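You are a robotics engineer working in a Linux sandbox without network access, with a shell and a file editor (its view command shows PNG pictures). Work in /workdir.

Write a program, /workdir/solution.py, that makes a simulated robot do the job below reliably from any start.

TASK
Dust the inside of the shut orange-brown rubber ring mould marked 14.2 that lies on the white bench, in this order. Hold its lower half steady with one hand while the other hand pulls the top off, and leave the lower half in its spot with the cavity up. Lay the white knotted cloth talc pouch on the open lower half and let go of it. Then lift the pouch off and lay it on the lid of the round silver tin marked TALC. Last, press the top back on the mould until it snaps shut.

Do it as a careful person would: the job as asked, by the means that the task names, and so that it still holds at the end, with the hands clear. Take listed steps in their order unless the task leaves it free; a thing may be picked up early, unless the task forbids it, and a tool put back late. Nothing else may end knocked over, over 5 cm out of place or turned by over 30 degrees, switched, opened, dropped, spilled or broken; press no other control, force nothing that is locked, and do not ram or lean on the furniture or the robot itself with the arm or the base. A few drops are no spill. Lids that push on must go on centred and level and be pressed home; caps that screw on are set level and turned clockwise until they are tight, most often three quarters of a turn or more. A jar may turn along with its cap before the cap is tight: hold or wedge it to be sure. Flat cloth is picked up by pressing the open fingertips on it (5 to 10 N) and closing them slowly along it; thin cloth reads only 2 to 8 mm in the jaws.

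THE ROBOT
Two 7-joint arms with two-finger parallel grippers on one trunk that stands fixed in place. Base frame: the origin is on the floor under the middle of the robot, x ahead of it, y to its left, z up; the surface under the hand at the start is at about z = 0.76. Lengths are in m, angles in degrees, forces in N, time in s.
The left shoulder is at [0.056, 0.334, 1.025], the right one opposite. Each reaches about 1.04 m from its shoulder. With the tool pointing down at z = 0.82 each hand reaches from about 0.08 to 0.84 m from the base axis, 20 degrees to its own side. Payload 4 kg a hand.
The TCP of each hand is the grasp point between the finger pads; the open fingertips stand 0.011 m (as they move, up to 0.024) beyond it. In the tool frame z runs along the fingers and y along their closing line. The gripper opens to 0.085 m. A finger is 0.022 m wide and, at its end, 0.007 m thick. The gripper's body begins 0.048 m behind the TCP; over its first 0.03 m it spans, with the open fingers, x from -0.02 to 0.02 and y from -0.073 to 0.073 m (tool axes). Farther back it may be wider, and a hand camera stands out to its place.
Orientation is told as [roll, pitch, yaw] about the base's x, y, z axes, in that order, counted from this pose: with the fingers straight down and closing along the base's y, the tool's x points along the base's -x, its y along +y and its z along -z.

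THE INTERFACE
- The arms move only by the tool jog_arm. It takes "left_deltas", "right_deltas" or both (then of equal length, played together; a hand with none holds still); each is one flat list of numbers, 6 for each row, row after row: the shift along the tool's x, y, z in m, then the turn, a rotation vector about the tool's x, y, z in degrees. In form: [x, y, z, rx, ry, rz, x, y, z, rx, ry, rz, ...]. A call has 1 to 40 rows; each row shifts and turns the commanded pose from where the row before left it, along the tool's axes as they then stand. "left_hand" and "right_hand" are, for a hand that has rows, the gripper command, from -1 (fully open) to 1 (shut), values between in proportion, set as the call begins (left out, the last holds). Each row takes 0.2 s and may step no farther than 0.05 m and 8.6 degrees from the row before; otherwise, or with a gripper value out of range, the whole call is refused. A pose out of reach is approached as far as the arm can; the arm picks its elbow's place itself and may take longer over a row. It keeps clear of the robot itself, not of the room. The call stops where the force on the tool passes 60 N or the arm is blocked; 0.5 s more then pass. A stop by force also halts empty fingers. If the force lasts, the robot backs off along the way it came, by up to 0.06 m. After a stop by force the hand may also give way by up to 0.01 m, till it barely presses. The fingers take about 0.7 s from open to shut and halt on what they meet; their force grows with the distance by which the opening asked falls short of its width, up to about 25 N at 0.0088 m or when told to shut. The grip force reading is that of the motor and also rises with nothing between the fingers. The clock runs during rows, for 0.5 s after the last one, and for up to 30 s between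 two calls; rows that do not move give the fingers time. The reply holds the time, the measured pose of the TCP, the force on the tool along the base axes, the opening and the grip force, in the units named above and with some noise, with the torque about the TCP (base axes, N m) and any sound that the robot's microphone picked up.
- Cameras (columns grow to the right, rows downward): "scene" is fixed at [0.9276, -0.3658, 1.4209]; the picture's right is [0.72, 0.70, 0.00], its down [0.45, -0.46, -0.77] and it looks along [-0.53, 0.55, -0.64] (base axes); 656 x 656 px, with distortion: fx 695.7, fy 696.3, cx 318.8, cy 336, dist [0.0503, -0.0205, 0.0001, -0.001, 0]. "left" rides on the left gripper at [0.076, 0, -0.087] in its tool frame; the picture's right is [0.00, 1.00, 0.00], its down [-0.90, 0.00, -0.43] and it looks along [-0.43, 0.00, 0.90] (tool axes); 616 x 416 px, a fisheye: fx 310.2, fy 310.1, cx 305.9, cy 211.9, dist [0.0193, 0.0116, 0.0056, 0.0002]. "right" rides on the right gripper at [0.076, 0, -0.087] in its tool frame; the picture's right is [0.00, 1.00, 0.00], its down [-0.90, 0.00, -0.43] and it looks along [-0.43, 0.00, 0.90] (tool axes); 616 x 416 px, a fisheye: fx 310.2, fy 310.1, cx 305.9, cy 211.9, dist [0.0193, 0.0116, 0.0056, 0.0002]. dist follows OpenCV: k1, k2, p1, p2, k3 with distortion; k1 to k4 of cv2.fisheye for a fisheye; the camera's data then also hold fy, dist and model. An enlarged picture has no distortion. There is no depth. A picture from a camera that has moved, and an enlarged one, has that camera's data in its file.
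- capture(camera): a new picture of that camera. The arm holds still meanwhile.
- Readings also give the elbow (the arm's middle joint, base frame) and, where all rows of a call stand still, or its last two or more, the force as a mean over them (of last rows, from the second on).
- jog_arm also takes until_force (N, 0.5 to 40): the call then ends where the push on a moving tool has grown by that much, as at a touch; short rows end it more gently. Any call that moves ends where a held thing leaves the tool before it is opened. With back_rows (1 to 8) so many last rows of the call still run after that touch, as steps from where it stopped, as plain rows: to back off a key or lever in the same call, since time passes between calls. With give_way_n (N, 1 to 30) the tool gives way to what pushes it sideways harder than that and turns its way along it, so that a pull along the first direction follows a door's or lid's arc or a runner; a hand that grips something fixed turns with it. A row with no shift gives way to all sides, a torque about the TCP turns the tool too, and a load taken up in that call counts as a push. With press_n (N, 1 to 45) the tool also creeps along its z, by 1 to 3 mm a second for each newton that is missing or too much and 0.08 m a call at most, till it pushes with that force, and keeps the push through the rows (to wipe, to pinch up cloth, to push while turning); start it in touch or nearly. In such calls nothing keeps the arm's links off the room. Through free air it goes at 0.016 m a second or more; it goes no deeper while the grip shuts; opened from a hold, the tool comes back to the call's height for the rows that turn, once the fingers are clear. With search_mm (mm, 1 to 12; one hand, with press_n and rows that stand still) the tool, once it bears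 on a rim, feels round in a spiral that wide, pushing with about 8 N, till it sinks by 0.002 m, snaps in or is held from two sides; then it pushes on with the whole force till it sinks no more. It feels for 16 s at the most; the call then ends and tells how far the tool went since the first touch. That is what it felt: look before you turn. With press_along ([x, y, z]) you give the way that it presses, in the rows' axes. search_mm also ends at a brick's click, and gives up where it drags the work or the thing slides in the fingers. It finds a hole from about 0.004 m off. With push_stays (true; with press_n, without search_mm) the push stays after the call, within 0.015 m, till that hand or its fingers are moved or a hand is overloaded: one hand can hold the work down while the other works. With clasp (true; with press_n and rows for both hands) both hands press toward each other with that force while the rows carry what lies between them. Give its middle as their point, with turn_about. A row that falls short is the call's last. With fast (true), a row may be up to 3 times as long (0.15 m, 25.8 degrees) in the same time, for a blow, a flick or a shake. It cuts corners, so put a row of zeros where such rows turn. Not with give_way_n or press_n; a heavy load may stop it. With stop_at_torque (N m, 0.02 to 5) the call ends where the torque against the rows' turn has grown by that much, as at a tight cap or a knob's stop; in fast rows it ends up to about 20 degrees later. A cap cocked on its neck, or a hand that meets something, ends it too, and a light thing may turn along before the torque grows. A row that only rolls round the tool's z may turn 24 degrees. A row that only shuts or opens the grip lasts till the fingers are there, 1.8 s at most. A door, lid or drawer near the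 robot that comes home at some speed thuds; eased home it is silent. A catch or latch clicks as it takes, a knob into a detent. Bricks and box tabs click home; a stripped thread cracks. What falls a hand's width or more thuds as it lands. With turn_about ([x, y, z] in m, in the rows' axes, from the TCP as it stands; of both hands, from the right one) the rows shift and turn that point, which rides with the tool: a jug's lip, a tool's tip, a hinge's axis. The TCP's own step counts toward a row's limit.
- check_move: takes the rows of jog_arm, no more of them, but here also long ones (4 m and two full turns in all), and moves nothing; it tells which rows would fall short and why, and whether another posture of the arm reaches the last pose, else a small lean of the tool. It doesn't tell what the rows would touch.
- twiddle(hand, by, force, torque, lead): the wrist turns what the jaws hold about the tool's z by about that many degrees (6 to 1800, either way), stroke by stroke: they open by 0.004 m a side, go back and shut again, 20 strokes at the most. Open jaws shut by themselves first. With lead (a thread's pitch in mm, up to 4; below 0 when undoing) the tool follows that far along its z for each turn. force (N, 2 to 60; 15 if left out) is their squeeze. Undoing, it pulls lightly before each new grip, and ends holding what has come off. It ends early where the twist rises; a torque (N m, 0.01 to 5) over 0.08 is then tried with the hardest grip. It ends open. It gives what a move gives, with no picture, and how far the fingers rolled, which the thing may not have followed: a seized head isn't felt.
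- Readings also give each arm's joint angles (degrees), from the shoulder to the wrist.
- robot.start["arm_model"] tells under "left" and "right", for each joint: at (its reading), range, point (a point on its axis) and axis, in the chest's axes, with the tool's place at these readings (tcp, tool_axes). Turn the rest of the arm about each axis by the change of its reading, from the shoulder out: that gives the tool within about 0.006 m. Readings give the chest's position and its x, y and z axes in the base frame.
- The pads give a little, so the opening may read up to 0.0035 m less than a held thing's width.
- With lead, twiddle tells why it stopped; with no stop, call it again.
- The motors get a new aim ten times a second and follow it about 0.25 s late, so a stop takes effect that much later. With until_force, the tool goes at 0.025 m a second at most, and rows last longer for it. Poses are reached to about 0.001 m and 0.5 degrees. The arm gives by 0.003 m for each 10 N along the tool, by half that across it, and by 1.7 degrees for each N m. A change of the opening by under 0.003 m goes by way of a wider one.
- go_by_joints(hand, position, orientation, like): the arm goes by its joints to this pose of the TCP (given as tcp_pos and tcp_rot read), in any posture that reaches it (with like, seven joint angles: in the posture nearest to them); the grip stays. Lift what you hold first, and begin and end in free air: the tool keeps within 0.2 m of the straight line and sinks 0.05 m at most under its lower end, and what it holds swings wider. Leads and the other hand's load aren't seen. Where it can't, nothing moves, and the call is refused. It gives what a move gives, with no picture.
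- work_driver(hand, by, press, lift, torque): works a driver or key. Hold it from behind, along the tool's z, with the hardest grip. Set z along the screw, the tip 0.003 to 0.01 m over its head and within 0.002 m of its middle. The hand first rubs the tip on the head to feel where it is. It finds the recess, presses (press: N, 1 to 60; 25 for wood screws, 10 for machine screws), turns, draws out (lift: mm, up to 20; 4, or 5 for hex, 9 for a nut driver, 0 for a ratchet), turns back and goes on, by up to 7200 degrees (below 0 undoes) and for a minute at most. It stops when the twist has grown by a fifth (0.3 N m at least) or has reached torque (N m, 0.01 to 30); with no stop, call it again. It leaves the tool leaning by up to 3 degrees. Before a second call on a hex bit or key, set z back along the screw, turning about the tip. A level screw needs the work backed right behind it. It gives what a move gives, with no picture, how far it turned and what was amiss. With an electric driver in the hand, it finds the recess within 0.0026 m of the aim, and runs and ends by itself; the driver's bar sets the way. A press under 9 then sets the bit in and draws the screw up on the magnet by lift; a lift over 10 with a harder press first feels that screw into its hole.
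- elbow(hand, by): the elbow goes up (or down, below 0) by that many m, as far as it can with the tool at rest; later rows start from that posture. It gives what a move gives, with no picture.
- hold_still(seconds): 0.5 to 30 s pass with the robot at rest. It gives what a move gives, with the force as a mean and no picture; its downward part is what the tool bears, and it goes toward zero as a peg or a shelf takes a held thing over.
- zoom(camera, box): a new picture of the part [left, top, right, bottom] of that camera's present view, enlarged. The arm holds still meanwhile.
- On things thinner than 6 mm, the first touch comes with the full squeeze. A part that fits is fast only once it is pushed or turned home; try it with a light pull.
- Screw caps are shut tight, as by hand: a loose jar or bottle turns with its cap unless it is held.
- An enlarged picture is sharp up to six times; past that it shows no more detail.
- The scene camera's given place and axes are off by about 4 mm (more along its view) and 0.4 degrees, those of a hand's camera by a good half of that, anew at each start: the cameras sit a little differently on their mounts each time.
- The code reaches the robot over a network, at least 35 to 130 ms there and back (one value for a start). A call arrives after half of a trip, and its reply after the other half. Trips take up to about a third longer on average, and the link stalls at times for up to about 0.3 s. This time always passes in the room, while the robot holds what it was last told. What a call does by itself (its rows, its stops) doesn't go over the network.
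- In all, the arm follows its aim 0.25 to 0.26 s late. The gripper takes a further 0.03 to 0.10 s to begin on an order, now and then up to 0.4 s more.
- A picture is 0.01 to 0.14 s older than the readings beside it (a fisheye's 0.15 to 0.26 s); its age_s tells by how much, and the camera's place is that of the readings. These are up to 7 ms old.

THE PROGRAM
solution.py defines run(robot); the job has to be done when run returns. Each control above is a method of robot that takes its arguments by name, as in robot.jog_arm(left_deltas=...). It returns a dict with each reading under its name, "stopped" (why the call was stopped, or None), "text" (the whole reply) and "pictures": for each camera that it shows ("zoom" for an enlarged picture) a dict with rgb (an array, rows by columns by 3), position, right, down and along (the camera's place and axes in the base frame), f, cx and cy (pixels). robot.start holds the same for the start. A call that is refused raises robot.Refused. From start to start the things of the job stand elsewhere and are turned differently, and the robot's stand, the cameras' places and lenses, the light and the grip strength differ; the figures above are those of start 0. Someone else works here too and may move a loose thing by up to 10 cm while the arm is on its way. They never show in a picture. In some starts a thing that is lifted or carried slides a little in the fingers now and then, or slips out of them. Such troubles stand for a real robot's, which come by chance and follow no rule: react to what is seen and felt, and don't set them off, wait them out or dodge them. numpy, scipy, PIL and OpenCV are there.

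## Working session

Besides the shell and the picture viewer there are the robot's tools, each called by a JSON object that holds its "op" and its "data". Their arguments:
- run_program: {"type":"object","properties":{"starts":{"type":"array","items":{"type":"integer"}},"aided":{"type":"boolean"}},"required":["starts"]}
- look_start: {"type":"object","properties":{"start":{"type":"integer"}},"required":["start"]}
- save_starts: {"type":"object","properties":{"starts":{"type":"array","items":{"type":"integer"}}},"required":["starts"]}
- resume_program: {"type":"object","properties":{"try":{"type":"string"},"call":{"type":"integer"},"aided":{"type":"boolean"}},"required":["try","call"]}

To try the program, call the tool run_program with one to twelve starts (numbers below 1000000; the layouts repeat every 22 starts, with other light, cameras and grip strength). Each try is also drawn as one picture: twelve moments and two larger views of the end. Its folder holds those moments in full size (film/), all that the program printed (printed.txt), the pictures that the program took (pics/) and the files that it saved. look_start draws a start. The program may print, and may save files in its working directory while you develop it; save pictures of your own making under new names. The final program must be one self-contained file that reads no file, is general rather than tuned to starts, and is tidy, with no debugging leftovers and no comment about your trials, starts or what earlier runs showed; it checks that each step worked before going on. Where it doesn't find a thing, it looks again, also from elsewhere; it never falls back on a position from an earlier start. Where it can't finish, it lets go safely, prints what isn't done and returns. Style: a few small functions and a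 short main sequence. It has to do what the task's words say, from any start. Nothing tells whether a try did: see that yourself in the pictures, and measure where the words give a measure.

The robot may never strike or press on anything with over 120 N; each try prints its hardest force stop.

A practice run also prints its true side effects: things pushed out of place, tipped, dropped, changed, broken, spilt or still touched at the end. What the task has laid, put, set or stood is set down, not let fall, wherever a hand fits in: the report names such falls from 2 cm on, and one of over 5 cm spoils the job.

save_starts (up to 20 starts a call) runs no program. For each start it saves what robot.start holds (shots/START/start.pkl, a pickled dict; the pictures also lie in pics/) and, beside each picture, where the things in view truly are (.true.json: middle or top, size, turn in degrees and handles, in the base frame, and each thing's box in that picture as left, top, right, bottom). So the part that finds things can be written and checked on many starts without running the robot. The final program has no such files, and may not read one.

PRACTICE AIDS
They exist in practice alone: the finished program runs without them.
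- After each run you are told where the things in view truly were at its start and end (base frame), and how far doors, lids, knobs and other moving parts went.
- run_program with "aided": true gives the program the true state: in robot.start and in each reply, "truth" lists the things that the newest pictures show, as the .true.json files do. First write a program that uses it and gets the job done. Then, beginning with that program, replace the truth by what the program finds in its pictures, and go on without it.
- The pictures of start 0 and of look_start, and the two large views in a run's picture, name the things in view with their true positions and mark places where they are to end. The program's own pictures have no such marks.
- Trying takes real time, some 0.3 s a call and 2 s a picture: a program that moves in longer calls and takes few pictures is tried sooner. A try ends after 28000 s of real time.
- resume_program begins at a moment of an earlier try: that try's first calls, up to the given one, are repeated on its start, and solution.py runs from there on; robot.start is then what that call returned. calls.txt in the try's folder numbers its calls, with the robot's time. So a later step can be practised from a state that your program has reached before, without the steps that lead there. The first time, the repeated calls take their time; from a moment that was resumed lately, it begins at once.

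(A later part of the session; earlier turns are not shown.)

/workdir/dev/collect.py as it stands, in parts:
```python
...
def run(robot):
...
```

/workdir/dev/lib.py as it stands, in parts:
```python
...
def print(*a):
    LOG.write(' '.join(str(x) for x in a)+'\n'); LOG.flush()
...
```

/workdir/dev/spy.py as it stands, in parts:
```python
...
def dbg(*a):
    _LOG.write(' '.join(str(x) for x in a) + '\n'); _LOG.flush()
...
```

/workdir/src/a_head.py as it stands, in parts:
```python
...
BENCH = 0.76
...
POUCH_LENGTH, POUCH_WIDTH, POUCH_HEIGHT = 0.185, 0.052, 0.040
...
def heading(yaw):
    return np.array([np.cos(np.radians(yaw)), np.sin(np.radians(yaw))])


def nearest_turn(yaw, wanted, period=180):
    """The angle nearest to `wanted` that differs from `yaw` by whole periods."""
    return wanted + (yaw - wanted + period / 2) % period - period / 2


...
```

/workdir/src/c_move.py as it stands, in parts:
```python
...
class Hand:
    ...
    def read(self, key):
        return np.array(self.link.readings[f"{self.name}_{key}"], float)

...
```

View /workdir/runs/011_start1/film.png

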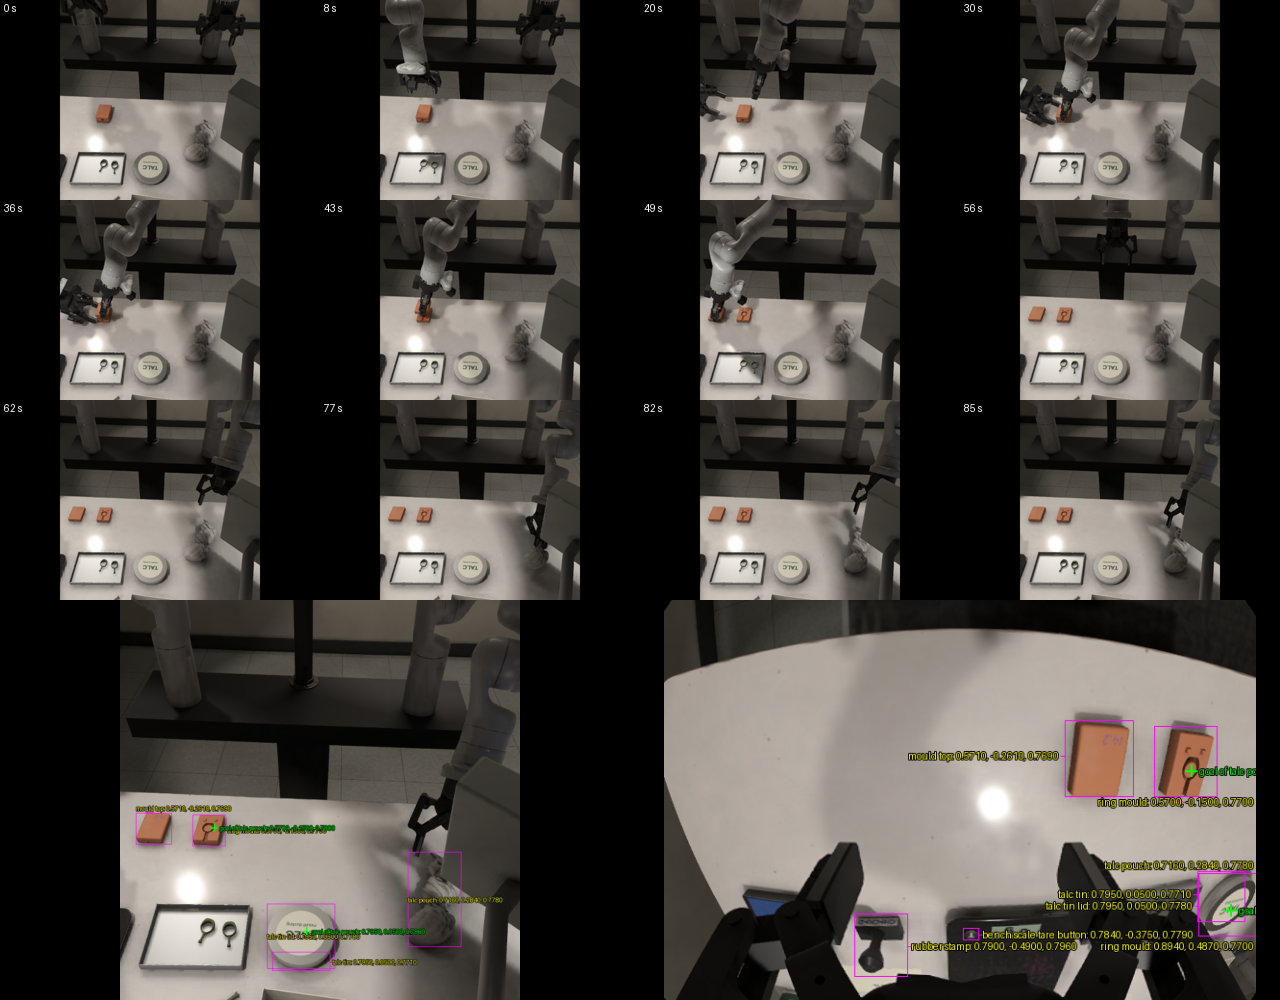

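```bash
cd /workdir && python3 - <<'E'
import re
s=open('dev/spy.py').read()
s=s.replace("            if k:\n","            if k and not (k in ('low','top') and t['centre'][0] > 0.74 and t['centre'][1] > 0.4):\n")
open('dev/spy.py','w').write(s)
E
echo == 9; awk 'NR>=20 && NR<=36' runs/011_start9/log.txt | cut -c1-200; for s in 1 9 14 15 19 11 18 7; do echo == $s; grep -n -E "heard|MISHAP" runs/011_start$s/log.txt | grep -v click | cut -c1-60,100-230 | head -5; done
```

```text
== 9
20 grip<run t31.0 L [0.5702, -0.093, 0.8002] [-0.1, -17.7, -89.9] F[0.8, 0.0, 0.1] w0.0713 g0.2  
21 grip<run t32.0 L [0.5699, -0.093, 0.8001] [-0.1, -17.7, -89.9] F[-0.9, 1.3, 0.3] w0.068 g5.1  
22 grip<run t32.9 L [0.57, -0.0929, 0.8003] [-0.1, -17.7, -89.9] F[-1.3, -0.3, 0.2] w0.068 g36.8  
23 grip<run t33.9 R [0.5705, -0.136, 0.7786] [-0.2, 59.6, -90.1] F[-0.8, 0.0, 0.4] w0.0715 g0.0  
24 grip<run t34.8 R [0.5703, -0.1361, 0.7786] [-0.3, 59.6, -90.1] F[-0.8, -0.7, 0.7] w0.068 g11.1  
25 shift<run t36.8 L [0.5696, -0.0922, 0.8073] [0.1, -17.2, -89.7] F[4.1, -0.1, -10.3] w0.068 g35.7 ['heard: pop']  low=[0.569, -0.099, 0.775, -90.0, 1] top=[0.569, -0.099, 0.793, -90.0, 1]
26 shift<run t38.7 L [0.5693, -0.0917, 0.8286] [-0.1, -17.7, -89.9] F[0.3, -0.4, -0.2] w0.068 g36.3   low=[0.571, -0.1, 0.77, -90.0, 1] top=[0.569, -0.099, 0.814, -90.0, 2]
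27 look<run  
28 grip<run t39.7 R [0.5703, -0.136, 0.7789] [-0.1, 59.9, -90.0] F[0.1, 0.6, 0.1] w0.0854 g0.0  
29 move<run t40.9 R [0.569, -0.1775, 0.7992] [-0.1, 59.9, -90.0] F[0.4, -0.2, 0.1] w0.0854 g0.1  
30 move<run t44.4 R [0.5702, -0.3336, 0.9283] [0.1, 0.0, 0.1] F[0.0, 1.1, 0.1] w0.0854 g0.1  
31 move<run t46.1 L [0.5703, -0.0938, 0.813] [0.0, -18.2, -89.9] F[0.3, -0.6, -0.8] w0.068 g36.3   top=[0.57, -0.101, 0.799, -90.0, 1]
32 move<run t48.9 L [0.5694, -0.2038, 0.8112] [0.0, -17.7, -89.9] F[0.7, 0.4, 0.1] w0.0 g29.1 ['stopped in row 9 (left hand): the held thing left the tool; the commanded pose is now the measured one']
MISHAP the left hand was stopped in row 9 (left hand): the held thing left the tool; the commanded pose is now the measured one
33 grip<let_go t50.5 L [0.5697, -0.2039, 0.8121] [0.1, -17.7, -89.9] F[0.3, -0.2, -0.1] w0.0851 g0.0  
34 shift<let_go t51.6 L [0.5696, -0.1907, 0.8489] [0.0, -17.7, -89.9] F[0.3, -0.7, 0.7] w0.0851 g0.0  
35 move<rise t52.8 L [0.5696, -0.1915, 0.8906] [0.1, -17.7, -89.9] F[-0.2, -0.5, 0.7] w0.0851 g0.0  
== 1
24:24 shift<run t36.1 L [0.5691, -0.1425, 0.813] [0.1, -18.1.4 ['heard: pop']  top=[0.569, -0.15, 0.798, -90.0, 0]
54:MISHAP the left hand was stopped in row 8 (left hand): th 81 N (the readings are from after the stop); the commanded pose is now the measured one
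== 9
25:25 shift<run t36.8 L [0.5696, -0.0922, 0.8073] [0.1, -17.5.7 ['heard: pop']  low=[0.569, -0.099, 0.775, -90.0, 1] top=[0.569, -0.099, 0.793, -90.0, 1]
33:MISHAP the left hand was stopped in row 9 (left hand): thed pose is now the measured one
54:MISHAP the left hand was stopped in row 8 (left hand): th 69 N (the readings are from after the stop); the commanded pose is now the measured one
125:123 run<run t151.2 R [0.5715, -0.0984, 0.8034] [-0.2, -07.7 ['heard: snap', 'stops so far: 1, the hardest at 69 N'] 
== 14
20:20 shift<run t32.3 L [0.5707, -0.1435, 0.8129] [0.2, -18..7 ['heard: pop']  top=[0.571, -0.151, 0.799, -90.0, 0]
50:MISHAP the left hand was stopped in row 21 (left hand): tt 60 N (the readings are from after the stop); the commanded pose is now the measured one
== 15
23:23 shift<run t35.8 L [0.4697, -0.0426, 0.8116] [-0.1, -17g35.6 ['heard: pop']  top=[0.47, -0.05, 0.797, -90.0, 0]
94:94 run<run t132.2 R [0.4697, -0.0504, 0.8025] [0.1, -0.2,'heard: snap'] 
== 19
23:23 shift<run t35.8 L [0.5204, -0.1417, 0.8075] [0.0, -17.32.1 ['heard: pop']  low=[0.52, -0.149, 0.773, -90.0, 2] top=[0.52, -0.149, 0.793, -90.0, 3]
95:95 run<run t134.9 R [0.5206, -0.1499, 0.803] [0.0, 0.0, 0'heard: snap']  top=[0.52, -0.15, 0.786, -90.0, 0]
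== 11
23:23 grip<run t35.6 R [0.5698, -0.1361, 0.779] [0.6, 60.3, 'heard: pop'] 
94:94 run<run t138.6 R [0.5709, -0.0998, 0.8028] [0.0, -0.2,0 ['heard: snap']  top=[0.571, -0.1, 0.786, -90.0, 0]
== 18
25:25 shift<run t38.2 L [0.5687, -0.0935, 0.8116] [0.2, -17.3.5 ['heard: pop']  top=[0.569, -0.102, 0.799, -90.0, 0]
97:97 run<run t143.2 R [0.5696, -0.0978, 0.8029] [0.0, -0.4,3 ['heard: snap'] 
== 7
20:20 shift<run t32.2 L [0.5698, -0.0929, 0.8087] [-0.5, -1741.2 ['heard: pop']  low=[0.57, -0.1, 0.773, -90.0, 2] top=[0.57, -0.1, 0.794, -90.0, 1]
50:MISHAP the left hand was stopped in row 14 (left hand): tt 73 N (the readings are from after the stop); the commanded pose is now the measured one
64:MISHAP the left hand was stopped in row 5 (left hand): th 60 N (the readings are from after the stop); the commanded pose is now the measured one
```

```bash
cd /workdir && for s in 15 19 11 18; do echo == $s; grep -E "=\[" runs/011_start$s/log.txt | sed -E 's/ \[[^]]*\] F\[[^]]*\]//' | cut -c1-150; done
```

```text
== 15
23 shift<run t35.8 L [0.4697, -0.0426, 0.8116] w0.0681 g35.6 ['heard: pop']  top=[0.47, -0.05, 0.797, -90.0, 0]
24 shift<run t37.0 L [0.4692, -0.0423, 0.8275] w0.0681 g35.1   top=[0.469, -0.05, 0.813, -90.0, 0]
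29 move<run t43.9 L [0.4708, -0.0426, 0.8134] w0.0681 g35.9   top=[0.471, -0.05, 0.799, -90.0, 0]
30 move<run t46.3 L [0.4691, -0.1517, 0.8113] w0.0681 g36.0   top=[0.469, -0.159, 0.797, -90.0, 0]
31 move<run t47.3 L [0.47, -0.1528, 0.7872] w0.0681 g35.3   top=[0.47, -0.161, 0.773, -89.0, 0]
32 shift<touch_down t49.2 L [0.4701, -0.1538, 0.7831] w0.0681 g35.5 ['TOUCH']  top=[0.47, -0.162, 0.769, -89.0, 0]
50 grip<carry t72.8 L [0.5344, 0.0334, 0.7876] w0.0126 g35.9   pouch=[0.536, 0.034, 0.778, 0, 0]
51 move<carry t74.2 L [0.5347, 0.0336, 0.8288] w0.0126 g34.3   pouch=[0.536, 0.034, 0.816, 0, 0]
52 move<carry t76.2 L [0.4672, -0.0474, 0.8307] w0.0126 g35.4   pouch=[0.469, -0.047, 0.817, 0, 0]
53 shift<touch_down t79.9 L [0.4678, -0.0484, 0.8081] w0.0126 g35.4 ['TOUCH']  pouch=[0.469, -0.048, 0.795, 0, 0]
66 grip<carry t96.5 L [0.4664, -0.0506, 0.8083] w0.0129 g36.4   pouch=[0.471, -0.048, 0.794, 0, 0]
67 move<carry t97.7 L [0.4699, -0.0481, 0.8304] w0.0123 g36.0   pouch=[0.474, -0.045, 0.814, 0, 0]
68 move<carry t101.5 L [0.6935, 0.1508, 0.8303] w0.0123 g36.0   pouch=[0.699, 0.152, 0.813, 0, 0]
69 shift<touch_down t104.1 L [0.6924, 0.1496, 0.8159] w0.0123 g36.1 ['TOUCH']  pouch=[0.698, 0.151, 0.802, 0, 0]
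70 grip<carry t105.5 L [0.6915, 0.1505, 0.8153] w0.0852 g0.0   pouch=[0.696, 0.152, 0.801, 0, 0]
86 move<run t122.2 R [0.4707, -0.16, 0.8148] w0.05 g36.0   top=[0.47, -0.16, 0.799, -89.0, 1]
87 move<run t124.8 R [0.5386, -0.0514, 0.8159] w0.05 g36.3   top=[0.539, -0.051, 0.8, -90.0, 0]
89 move<settle t126.5 R [0.47, -0.0497, 0.811] w0.05 g36.3   top=[0.47, -0.05, 0.795, -90.0, 0]
90 move<settle t127.5 R [0.4706, -0.0492, 0.8099] w0.05 g35.9   top=[0.47, -0.049, 0.793, -90.0, 0]
91 move<settle t128.5 R [0.4703, -0.0506, 0.8104] w0.05 g36.3   top=[0.47, -0.051, 0.794, -90.0, 0]
93 shift<touch_down t130.4 R [0.4698, -0.0508, 0.8039] w0.05 g37.2 ['TOUCH']  top=[0.47, -0.051, 0.787, -90.0, 0]
== 19
23 shift<run t35.8 L [0.5204, -0.1417, 0.8075] w0.0683 g32.1 ['heard: pop']  low=[0.52, -0.149, 0.773, -90.0, 2] top=[0.52, -0.149, 0.793, -90.0, 3]
24 shift<run t37.2 L [0.52, -0.1417, 0.8302] w0.0683 g32.7   low=[0.52, -0.15, 0.77, -90.0, 0] top=[0.52, -0.15, 0.816, -90.0, 5]
29 move<run t44.0 L [0.5201, -0.1431, 0.8127] w0.0683 g32.3   top=[0.52, -0.151, 0.798, -90.0, 5]
30 move<run t46.4 L [0.5197, -0.2541, 0.8104] w0.0683 g32.5   top=[0.52, -0.262, 0.796, -90.0, 5]
31 move<run t47.5 L [0.5197, -0.2518, 0.7891] w0.0683 g32.8   top=[0.52, -0.26, 0.774, -90.0, 5]
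32 shift<touch_down t49.1 L [0.521, -0.2515, 0.7854] w0.0683 g32.5 ['TOUCH']  top=[0.521, -0.259, 0.771, -90.0, 5]
33 grip<let_go t50.1 L [0.5211, -0.2514, 0.7854] w0.0853 g0.1   top=[0.521, -0.259, 0.769, -90.0, 0]
50 grip<carry t73.9 L [0.462, -0.0065, 0.791] w0.0136 g33.5   pouch=[0.464, -0.004, 0.778, 0, 0]
51 move<carry t75.2 L [0.4605, -0.004, 0.8286] w0.0133 g32.4   pouch=[0.464, -0.002, 0.811, 0, 0]
52 move<carry t78.0 L [0.5204, -0.1514, 0.833] w0.0133 g31.8   pouch=[0.523, -0.154, 0.814, 0, 0]
53 shift<touch_down t81.3 L [0.5196, -0.152, 0.812] w0.0133 g32.2 ['TOUCH']  pouch=[0.523, -0.155, 0.794, 0, 0]
54 grip<carry t82.9 L [0.5196, -0.1517, 0.8117] w0.0851 g0.0   pouch=[0.523, -0.153, 0.794, 0, 0]
66 grip<carry t98.9 L [0.5228, -0.1534, 0.8093] w0.0139 g32.5   pouch=[0.524, -0.155, 0.793, 0, 0]
67 move<carry t100.1 L [0.5236, -0.1517, 0.8286] w0.0135 g31.2   pouch=[0.525, -0.154, 0.81, 0, 0]
68 move<carry t103.9 L [0.742, 0.0501, 0.8321] w0.0135 g31.0   pouch=[0.743, 0.047, 0.813, 0, 0]
69 shift<touch_down t106.4 L [0.7436, 0.0499, 0.8176] w0.0135 g31.6 ['TOUCH']  pouch=[0.744, 0.047, 0.802, 0, 0]
70 grip<carry t107.8 L [0.7432, 0.0501, 0.817] w0.0854 g0.0   pouch=[0.744, 0.045, 0.801, 0, 0]
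85 move<run t123.3 R [0.5214, -0.2582, 0.8149] w0.0501 g34.1   top=[0.521, -0.258, 0.798, -90.0, 0]
86 move<run t125.9 R [0.5881, -0.1522, 0.8154] w0.0501 g33.5   top=[0.588, -0.152, 0.799, -90.0, 1]
88 move<settle t127.5 R [0.5211, -0.15, 0.8116] w0.0501 g33.0   top=[0.521, -0.15, 0.795, -90.0, 0]
89 move<settle t128.5 R [0.5196, -0.15, 0.8091] w0.0501 g33.4   top=[0.519, -0.15, 0.792, -90.0, 0]
91 move<settle t130.5 R [0.5194, -0.15, 0.8106] w0.0501 g33.4   top=[0.519, -0.15, 0.794, -90.0, 0]
94 shift<touch_down t133.2 R [0.5199, -0.1503, 0.8043] w0.0501 g33.5 ['TOUCH']  top=[0.52, -0.15, 0.788, -90.0, 0]
95 run<run t134.9 R [0.5206, -0.1499, 0.803] w0.0501 g33.2 ['heard: snap']  top=[0.52, -0.15, 0.786, -90.0, 0]
== 11
24 shift<run t37.7 L [0.5716, -0.0929, 0.8077] w0.0682 g39.0   low=[0.571, -0.1, 0.775, -90.0, 2] top=[0.571, -0.1, 0.794, -90.0, 1]
25 shift<run t38.9 L [0.5706, -0.0925, 0.8297] w0.0682 g38.5   low=[0.57, -0.1, 0.77, -90.0, 0] top=[0.57, -0.1, 0.816, -90.0, 0]
30 move<run t46.1 L [0.5685, -0.0939, 0.8127] w0.0682 g39.0   top=[0.569, -0.101, 0.799, -90.0, 1]
31 move<run t48.5 L [0.5721, -0.2014, 0.8118] w0.0682 g38.9   top=[0.572, -0.209, 0.798, -90.0, 1]
32 move<run t49.5 L [0.5688, -0.2032, 0.7869] w0.0682 g38.7   top=[0.569, -0.21, 0.773, -90.0, 1]
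33 shift<touch_down t51.0 L [0.5699, -0.2035, 0.7832] w0.0682 g39.2 ['TOUCH']  top=[0.57, -0.211, 0.769, -90.0, 1]
51 grip<carry t78.2 L [0.634, 0.0859, 0.7908] w0.0128 g38.9   pouch=[0.637, 0.087, 0.778, 0, 0]
52 move<carry t79.6 L [0.6317, 0.0881, 0.8294] w0.0126 g37.6   pouch=[0.636, 0.089, 0.811, 0, 0]
53 move<carry t82.4 L [0.572, -0.1009, 0.8313] w0.0126 g36.6   pouch=[0.575, -0.105, 0.812, 0, 0]
54 shift<touch_down t85.5 L [0.5706, -0.0998, 0.812] w0.0126 g36.9 ['TOUCH']  pouch=[0.574, -0.103, 0.794, 0, 0]
55 grip<carry t87.0 L [0.5701, -0.0993, 0.8117] w0.0849 g0.1   pouch=[0.574, -0.101, 0.794, 0, 0]
67 grip<carry t103.2 L [0.5761, -0.1029, 0.8113] w0.0129 g41.0   pouch=[0.576, -0.104, 0.793, 0, 0]
68 move<carry t104.5 L [0.5732, -0.1002, 0.8283] w0.0125 g41.4   pouch=[0.573, -0.103, 0.807, 0, 0]
69 move<carry t108.3 L [0.7936, 0.0992, 0.832] w0.0125 g40.6   pouch=[0.792, 0.095, 0.81, 0, 0]
70 shift<touch_down t110.7 L [0.7949, 0.1003, 0.8203] w0.0125 g40.8 ['TOUCH']  pouch=[0.793, 0.097, 0.802, 0, 0]
71 grip<carry t112.1 L [0.7948, 0.1, 0.8201] w0.0852 g0.0   pouch=[0.793, 0.094, 0.801, 0, 0]
86 move<run t128.5 R [0.569, -0.209, 0.8138] w0.0501 g40.1   top=[0.569, -0.209, 0.797, -90.0, 0]
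87 move<run t131.1 R [0.6416, -0.0993, 0.8155] w0.0501 g40.1   top=[0.642, -0.099, 0.799, -90.0, 0]
89 move<settle t132.9 R [0.5679, -0.101, 0.8103] w0.0501 g40.0   top=[0.568, -0.101, 0.794, -90.0, 0]
90 move<settle t134.0 R [0.5704, -0.1003, 0.8111] w0.0501 g40.0   top=[0.57, -0.1, 0.795, -90.0, 0]
93 shift<touch_down t136.7 R [0.5707, -0.1, 0.8041] w0.0501 g40.0 ['TOUCH']  top=[0.57, -0.1, 0.788, -90.0, 0]
94 run<run t138.6 R [0.5709, -0.0998, 0.8028] w0.0501 g40.0 ['heard: snap']  top=[0.571, -0.1, 0.786, -90.0, 0]
== 18
25 shift<run t38.2 L [0.5687, -0.0935, 0.8116] w0.0678 g33.5 ['heard: pop']  top=[0.569, -0.102, 0.799, -90.0, 0]
26 shift<run t39.4 L [0.5698, -0.0936, 0.8292] w0.0678 g33.4   top=[0.57, -0.102, 0.816, -90.0, 0]
31 move<run t46.2 L [0.5716, -0.092, 0.8125] w0.0678 g33.3   top=[0.572, -0.1, 0.8, -90.0, 1]
32 move<run t48.6 L [0.5673, -0.2021, 0.8111] w0.0678 g33.1   top=[0.567, -0.21, 0.799, -90.0, 0]
33 move<run t50.4 L [0.5693, -0.2024, 0.7903] w0.0678 g33.6   top=[0.569, -0.21, 0.777, -90.0, 0]
34 shift<touch_down t52.4 L [0.5707, -0.2035, 0.7815] w0.0678 g33.5 ['TOUCH']  top=[0.571, -0.211, 0.769, -90.0, 0]
52 grip<carry t78.2 L [0.5731, 0.2008, 0.7919] w0.0138 g32.7   pouch=[0.575, 0.203, 0.778, 0, 0]
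53 move<carry t79.5 L [0.5715, 0.1994, 0.8301] w0.0136 g32.1   pouch=[0.575, 0.201, 0.811, 0, 0]
54 move<carry t83.3 L [0.5686, -0.0973, 0.8327] w0.0136 g31.2   pouch=[0.571, -0.101, 0.812, 0, 0]
55 shift<touch_down t86.6 L [0.5674, -0.0977, 0.8125] w0.0136 g31.8 ['TOUCH']  pouch=[0.569, -0.102, 0.793, 0, 0]
56 grip<carry t88.0 L [0.5672, -0.0977, 0.8123] w0.0855 g0.0   pouch=[0.569, -0.1, 0.793, 0, 0]
68 grip<carry t104.0 L [0.5706, -0.102, 0.8077] w0.015 g29.3   pouch=[0.571, -0.103, 0.792, 0, 0]
69 move<carry t105.9 L [0.5701, -0.0988, 0.8308] w0.015 g27.9   pouch=[0.57, -0.1, 0.814, 0, 0]
70 move<carry t110.7 L [0.7946, 0.0987, 0.8258] w0.015 g28.3   pouch=[0.794, 0.097, 0.808, 0, 0]
71 shift<touch_down t113.0 L [0.7933, 0.0987, 0.8158] w0.015 g28.1 ['TOUCH']  pouch=[0.793, 0.098, 0.802, 0, 0]
72 grip<carry t115.2 L [0.7932, 0.0984, 0.8163] w0.0853 g0.0   pouch=[0.793, 0.096, 0.801, 0, 0]
90 move<run t134.3 R [0.5728, -0.2117, 0.8167] w0.0498 g34.3   top=[0.572, -0.212, 0.8, -91.0, 1]
91 move<run t136.9 R [0.6392, -0.0979, 0.8135] w0.0498 g34.1   top=[0.639, -0.098, 0.797, -90.0, 0]
93 move<settle t138.6 R [0.5692, -0.1004, 0.8107] w0.0498 g34.1   top=[0.569, -0.1, 0.794, -91.0, 1]
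96 shift<touch_down t141.4 R [0.5696, -0.0981, 0.804] w0.0498 g33.9 ['TOUCH']  low=[0.569, -0.098, 0.77, -91.0, 0] top=[0.569, -0.098, 0.787, -91.0, 0
```

```bash
cd /workdir && cat dev/mont.py; python3 dev/mont.py view/a.png 3 460 $(ls runs/011_start11/pics/*_right.png | tail -n +2 | head -9)
```

```text
import sys
from PIL import Image
out,cols,size=sys.argv[1],int(sys.argv[2]),int(sys.argv[3]); fs=sys.argv[4:]
ims=[Image.open(f).convert('RGB') for f in fs]
ims=[im.resize((size,int(im.height*size/im.width)),Image.LANCZOS) for im in ims]
rows=[ims[i:i+cols] for i in range(0,len(ims),cols)]
W=Image.new('RGB',(cols*size,sum(max(i.height for i in r) for r in rows)))
y=0
for r in rows:
    for j,im in enumerate(r): W.paste(im,(j*size,y))
    y+=max(i.height for i in r)
W.save(out)
```

View /workdir/view/a.png

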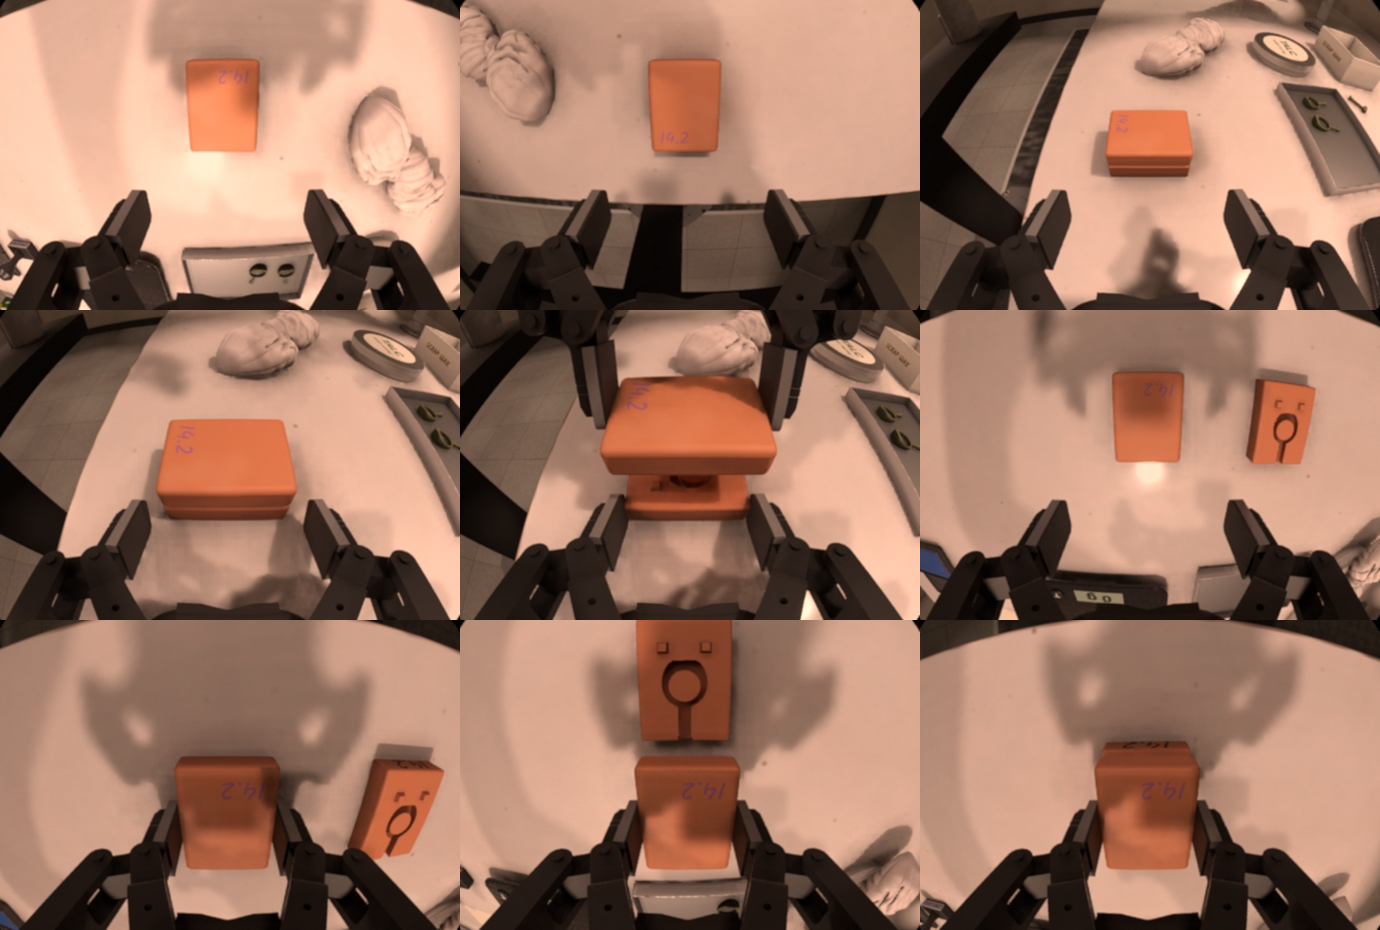

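```bash
cd /workdir && python3 - <<'E'
import json,subprocess
fs=[]
for r in ['011_start11','011_start18','011_start1','011_start15']:
    P=json.load(open(f'runs/{r}/pics.json'))
    seen=set()
    for p in P:
        if p['cam']=='left' and p['tag'] in('survey','close','on_low','on_tin') and p['tag'] not in seen:
            seen.add(p['tag']); fs.append(f"runs/{r}/pics/{p['n']:03d}_left.png")
print(fs)
import os
print([os.path.exists(f) for f in fs], os.listdir('runs/011_start1/pics')[:40:2])
E
cat runs/011_start1/calls.txt | head -8 | cut -c1-150; cat runs/011_start1/pics/001_left.json
```

```text
['runs/011_start11/pics/038_left.png', 'runs/011_start11/pics/046_left.png', 'runs/011_start11/pics/058_left.png', 'runs/011_start11/pics/074_left.png', 'runs/011_start18/pics/039_left.png', 'runs/011_start18/pics/047_left.png', 'runs/011_start18/pics/059_left.png', 'runs/011_start18/pics/075_left.png', 'runs/011_start1/pics/038_left.png', 'runs/011_start1/pics/046_left.png', 'runs/011_start15/pics/037_left.png', 'runs/011_start15/pics/045_left.png', 'runs/011_start15/pics/057_left.png', 'runs/011_start15/pics/073_left.png']
[False, True, False, True, False, False, True, False, False, True, False, True, False, True] ['015_right.json', '000_scene.png', '000_left.json', '015_right.png', '000_scene.json', '050_left.png', '000_right.png', '057_left.json', '048_left.json', '052_left.png', '031_right.png', '055_left.json', '046_left.png', '071_left.json', '050_left.json', '008_right.json', '008_right.png']
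1 0.1 s capture
2 2.8 s jog_arm
3 2.8 s capture
4 8.4 s jog_arm
5 8.4 s capture
6 12.0 s jog_arm
7 12.1 s capture
8 19.6 s jog_arm
{"position": [0.4057, 0.2527, 1.1457], "right": [-0.0003, 1.0, 0.0015], "down": [0.9025, -0.0004, 0.4308], "along": [0.4308, 0.0015, -0.9025], "f": 310.2, "cx": 305.9, "cy": 211.9, "fy": 310.1, "dist": [0.0193, 0.0116, 0.0056, 0.0002], "model": "fisheye", "age_s": 0.208}
```

```bash
cd /workdir && cat > dev/data.py <<'E'
import json,glob,os,numpy as np
from PIL import Image
def load(f):
    p=json.load(open(f[:-4]+'.json'))
    for k in ('position','right','down','along'): p[k]=np.array(p[k])
    p['rgb']=np.array(Image.open(f).convert('RGB')); p['file']=f
    return p
def run_pics(run):
    P=json.load(open(f'{run}/pics.json'))
    fs=sorted(f for f in glob.glob(f'{run}/pics/*.png') if not os.path.basename(f).startswith('000'))
    assert len(fs)==len(P),(run,len(fs),len(P))
    for p,f in zip(P,fs):
        assert p['cam'] in f; p['file']=f
    return P
def runs(*pats):
    return sorted(r for p in pats for r in glob.glob('/workdir/runs/'+p) if os.path.exists(r+'/pics.json'))
E
python3 - <<'E'
import sys,subprocess; sys.path.insert(0,'/workdir/dev')
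from data import *
fs=[]
for r in ['011_start11','011_start18','011_start15']:
    seen=set()
    for p in run_pics('/workdir/runs/'+r):
        if p['cam']=='left' and p['tag'] in('survey','close','on_low','on_tin') and p['tag'] not in seen:
            seen.add(p['tag']); fs.append(p['file'])
for r in ['011_start1','011_start14']:
    seen=set()
    for p in run_pics('/workdir/runs/'+r):
        if p['cam']=='left' and p['tag'] in('survey','close') and p['tag'] not in seen:
            seen.add(p['tag']); fs.append(p['file'])
subprocess.run(['python3','/workdir/dev/mont.py','/workdir/view/a.png','4','380']+fs)
E
```

```text
(no output)
```

View /workdir/view/a.png

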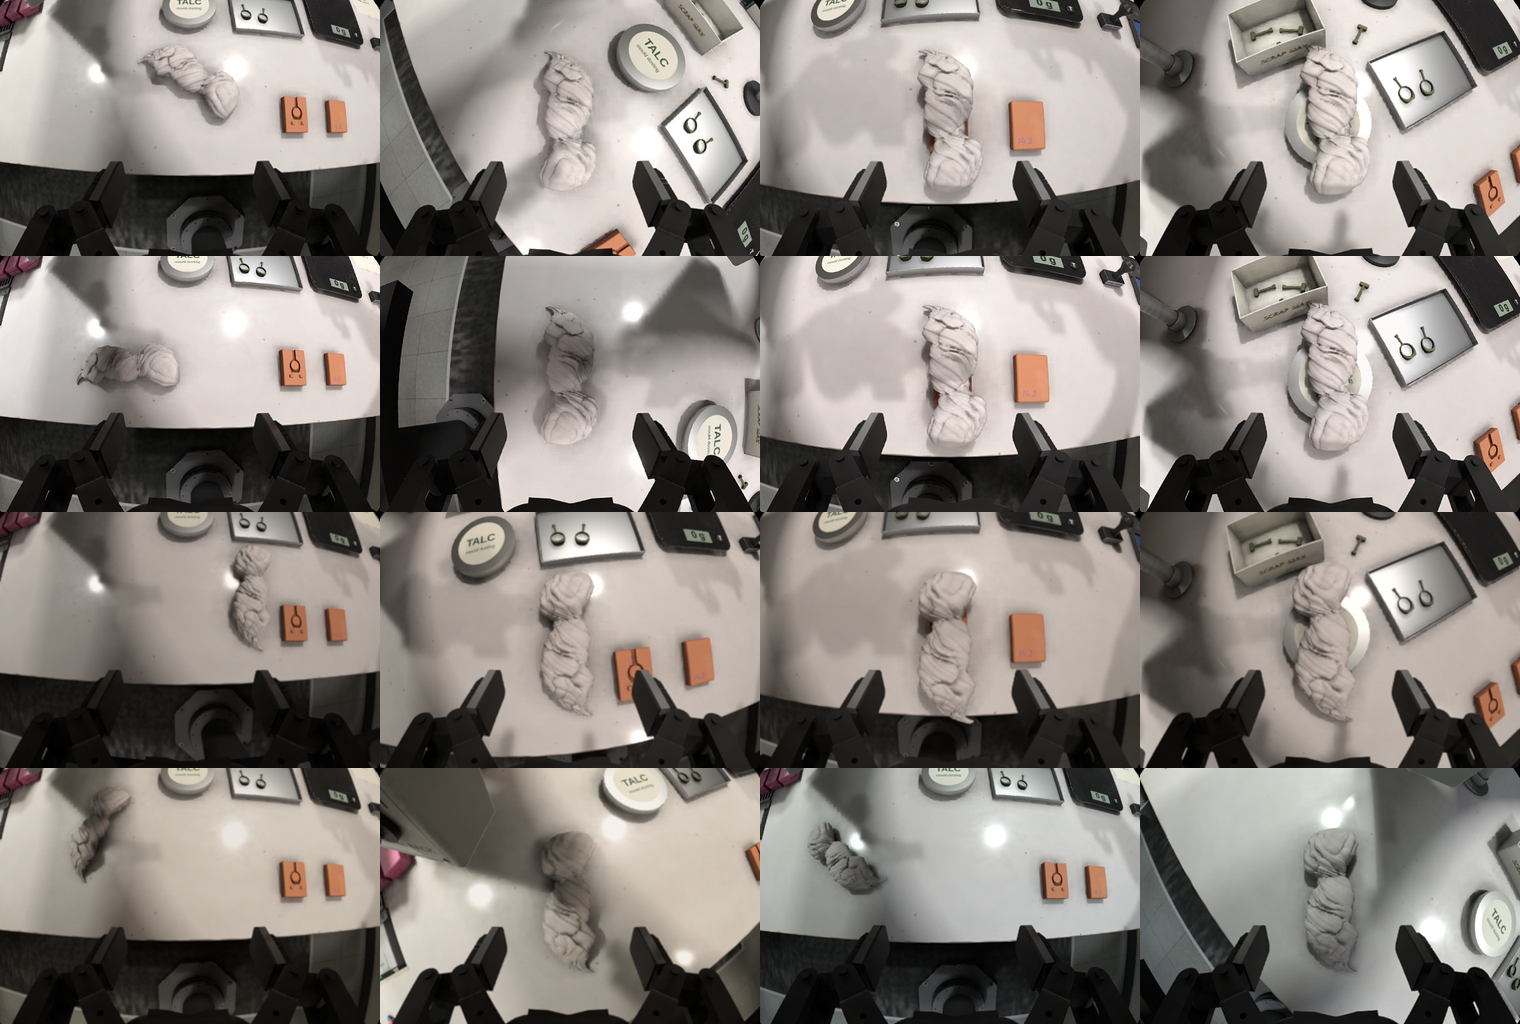

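```bash
cd /workdir && cat > dev/st.py <<'E'
import sys; sys.path.insert(0,'/workdir/dev')
exec(open('/workdir/src/a_head.py').read())

def lens(picture):
    matrix = np.array([[picture["f"], 0, picture["cx"]], [0, picture["fy"], picture["cy"]], [0, 0, 1.0]])
    return matrix, np.array(picture["dist"], float), np.array([picture[key] for key in ("right", "down", "along")])

def to_pixels(picture, points):
    matrix, dist, axes = lens(picture)
    local = (points - picture["position"]) @ axes.T
    off_axis = np.hypot(local[..., 0], local[..., 1]) + 1e-9
    angle = np.arctan2(off_axis, local[..., 2])
    scale = angle * np.polyval([*dist[::-1], 1], angle ** 2) / off_axis
    return local[..., :2] * scale[..., None] * matrix.diagonal()[:2] + matrix[:2, 2]

def grid_around(middle, half, cell):
    steps = np.arange(-half, half, cell)
    return np.dstack(np.meshgrid(middle[0] + steps, middle[1] + steps, indexing="ij"))

def top_view(picture, image, grid, height):
    pixels = to_pixels(picture, np.dstack([grid, np.full(grid.shape[:2], BENCH + height)]))
    return cv2.remap(image, pixels.astype(np.float32), None, cv2.INTER_LINEAR)

def blur(image, sigma):
    return cv2.GaussianBlur(image.astype(np.float32), (0, 0), sigma)

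def whitish(rgb):
    colour = blur(rgb, 1.5) + 10
    bright = colour.sum(2)
    colour /= bright[..., None]
    white = np.median(colour[bright > np.percentile(bright, 60)], axis=0)
    return (bright > 0.22 * np.percentile(bright, 85)) & (np.abs(colour - white).sum(2) < 0.09)

def fine_detail(rgb):
    grey = np.log(rgb.mean(2) + 10)
    return np.tanh((blur(grey, 1) - blur(grey, 2.2)) / 0.02)

def relief(pictures, grid, cell, win=0.005):
    heights = np.arange(0, 0.085, 0.003)
    details = [fine_detail(p["rgb"]) for p in pictures]
    matches = []
    for height in heights:
        a, b = (top_view(p, d, grid, height) for p, d in zip(pictures, details))
        matches.append(2 * blur(a * b, win / cell) / (blur(a * a + b * b, win / cell) + 0.02))
    matches = np.array(matches)
    best = matches.argmax(0)
    return heights[best], matches.max(0), matches[0]

def bar_distance(offsets, yaw):
    along = np.maximum(np.abs(offsets @ heading(yaw)) - (POUCH_LENGTH - POUCH_WIDTH) / 2, 0)
    return np.hypot(along, offsets @ heading(yaw + 90)) - POUCH_WIDTH / 2

def find_pouch(pictures, near, half, dbg=None):
    cell = 0.0015
    grid = grid_around(near, half, cell)
    height, match, flat = relief(pictures, grid, cell)
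    white = top_view(pictures[0], whitish(pictures[0]["rgb"]).astype(np.uint8), grid, height)
    cloth = (match > 0.55) & (match > flat + 0.3) & (height > 0.02) & (height < 0.075) & (white > 0)
    small, spots = blur(cloth, 1)[::2, ::2], grid[::2, ::2].reshape(-1, 2)
    best = (-1,)
    for yaw in range(0, 180, 6):
        distance = bar_distance(grid_around([0, 0], 0.1215, 2 * cell) + cell, yaw)
        inside, around = distance < 0, (distance > 0.008) & (distance < 0.025)
        score = cv2.filter2D(small, -1, inside / inside.sum() - around / around.sum(), borderType=cv2.BORDER_CONSTANT)
        best = max(best, (score.max(), yaw, tuple(spots[score.argmax()])))
    score, yaw, middle = best
    m0 = np.array(middle)
    for _ in range(3):
        mine = cloth & (bar_distance(grid - middle, yaw) < 0.012)
        if mine.sum() < 10: break
        points = grid[mine]
        middle = points.mean(0)
        spread = np.cov(points.T)
        yaw = np.degrees(np.arctan2(2 * spread[0, 1], spread[0, 0] - spread[1, 1])) / 2
    if dbg is not None: dbg.update(height=height, match=match, cloth=cloth, grid=grid, m0=m0, mine=mine, flat=flat)
    return np.array(middle), yaw, score, np.median(height[mine]) if mine.any() else 0

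if __name__ == '__main__':
    from data import *
    import time
    tiles=[]
    for r in runs('010_start4','011_*'):
        P=[p for p in run_pics(r) if p['cam']=='left' and p['why'][1]=='pair']
        for a,b in list(zip(P[::2],P[1::2]))[:6]:
            if a['tag']=='tin': continue
            T=b['truth']['pouch']; c=np.array(T['centre'])
            pics=[load(a['file']),load(b['file'])]
            cc=np.array(T['corners'])[:,:2]; cc-=cc.mean(0); v=np.linalg.svd(cc)[2][0]; ty=np.degrees(np.arctan2(v[1],v[0]))
            d={}; t=time.time()
            near=pics[0]['position'][:2]+([0.08,0.03] if a['tag']=='survey' else 0)
            m,yaw,score,h=find_pouch(pics,near,0.3 if a['tag']=='survey' else 0.18,d)
            e=m-c[:2]; e0=d['m0']-c[:2]
            print(r[-8:],a['tag'].ljust(7),f"along {1000*e@heading(ty):5.0f} ({1000*e0@heading(ty):4.0f}) across {1000*e@heading(ty+90):4.0f} yaw {nearest_turn(yaw-ty,0):4.0f} score {score:.2f} h {1000*(h-(c[2]-0.778)):.0f} t {time.time()-t:.1f}")
            im=cv2.applyColorMap(np.uint8(d['height']/0.085*255),cv2.COLORMAP_JET)[...,::-1]*np.where(d['cloth'],1,0.3*(d['match']>0.55))[...,None]
            tiles.append(cv2.resize(np.uint8(im[::-1,::-1]),(200,200),interpolation=cv2.INTER_AREA))
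    while len(tiles)%7: tiles.append(tiles[0]*0)
    Image.fromarray(np.vstack([np.hstack(tiles[i:i+7]) for i in range(0,len(tiles),7)])).save('/workdir/view/a.png')
E
python3 dev/st.py
```

```text
0_start4 survey  along    10 (   6) across    8 yaw  -15 score 0.49 h 33 t 2.0
0_start4 close   along     1 (   0) across   -0 yaw   -8 score 0.61 h 36 t 0.8
0_start4 on_low  along     1 (   7) across    3 yaw    3 score 0.64 h 29 t 0.7
0_start4 close   along    -4 (  -7) across    3 yaw    2 score 0.68 h 32 t 0.8
0_start4 on_tin  along     1 (  11) across   -4 yaw   -5 score 0.62 h 31 t 0.9
1_start1 survey  along  -203 (-194) across  348 yaw  -61 score 0.28 h 36 t 1.6
1_start1 close   along     1 (  -5) across   -4 yaw   -1 score 0.58 h 30 t 0.7
1_start1 close   along    20 (   1) across    4 yaw  -12 score 0.55 h 30 t 0.8
_start11 survey  along   -10 (  -7) across    5 yaw   -1 score 0.80 h 36 t 1.6
_start11 close   along    -2 (  -2) across    1 yaw    1 score 0.78 h 36 t 0.7
_start11 on_low  along    -4 ( -11) across   -0 yaw    5 score 0.67 h 35 t 0.7
_start11 close   along    -5 (   2) across    2 yaw    0 score 0.65 h 35 t 0.8
_start11 on_tin  along     1 (   8) across   -3 yaw   -0 score 0.57 h 28 t 0.7
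_start14 survey  along   -11 ( -14) across   -7 yaw    1 score 0.74 h 36 t 1.7
_start14 close   along    -4 (  -2) across    2 yaw   -1 score 0.71 h 33 t 0.7
_start15 survey  along    28 (  43) across    4 yaw   21 score 0.51 h 36 t 1.6
_start15 close   along    16 (   5) across    2 yaw    5 score 0.71 h 36 t 0.7
_start15 on_low  along     5 (   4) across    2 yaw   -1 score 0.79 h 35 t 0.8
_start15 close   along     4 (   6) across   -1 yaw    2 score 0.75 h 38 t 0.7
_start15 on_tin  along    10 (  15) across   -2 yaw    1 score 0.68 h 34 t 0.8
_start18 survey  along   -21 (  -9) across    7 yaw    0 score 0.73 h 36 t 1.7
_start18 close   along    -3 (  -1) across   -2 yaw    2 score 0.79 h 33 t 0.8
_start18 on_low  along    -8 ( -12) across    2 yaw   -0 score 0.70 h 33 t 0.8
_start18 close   along    -8 ( -11) across    1 yaw    3 score 0.69 h 33 t 0.7
_start18 on_tin  along    -0 (  10) across   -2 yaw   -3 score 0.60 h 34 t 0.8
_start19 survey  along    -9 (  -2) across    5 yaw    7 score 0.81 h 33 t 1.6
_start19 close   along    -2 (   2) across   -2 yaw    1 score 0.67 h 30 t 0.7
_start19 on_low  along    -9 ( -10) across    2 yaw    4 score 0.74 h 32 t 0.7
_start19 close   along    -2 (  -4) across    1 yaw    3 score 0.67 h 32 t 0.7
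_start19 on_tin  along     3 (  11) across   -5 yaw   -4 score 0.61 h 25 t 0.7
1_start7 survey  along    -3 (  -2) across   -1 yaw    5 score 0.86 h 39 t 1.5
1_start7 close   along    -6 ( -12) across    4 yaw    5 score 0.51 h 33 t 0.7
1_start7 close   along     3 (   1) across    6 yaw   -7 score 0.65 h 33 t 0.7
1_start9 survey  along  -162 (-163) across  346 yaw  -72 score 0.53 h 39 t 1.6
1_start9 close   along     4 (  -1) across    1 yaw   -3 score 0.60 h 36 t 0.7
1_start9 close   along    15 (  11) across   -1 yaw   -7 score 0.68 h 36 t 0.7
1_start9 close   along    21 (  16) across  -11 yaw   15 score 0.62 h 36 t 0.7
1_start9 close   along    18 (  11) across    2 yaw   -4 score 0.58 h 36 t 0.7
```

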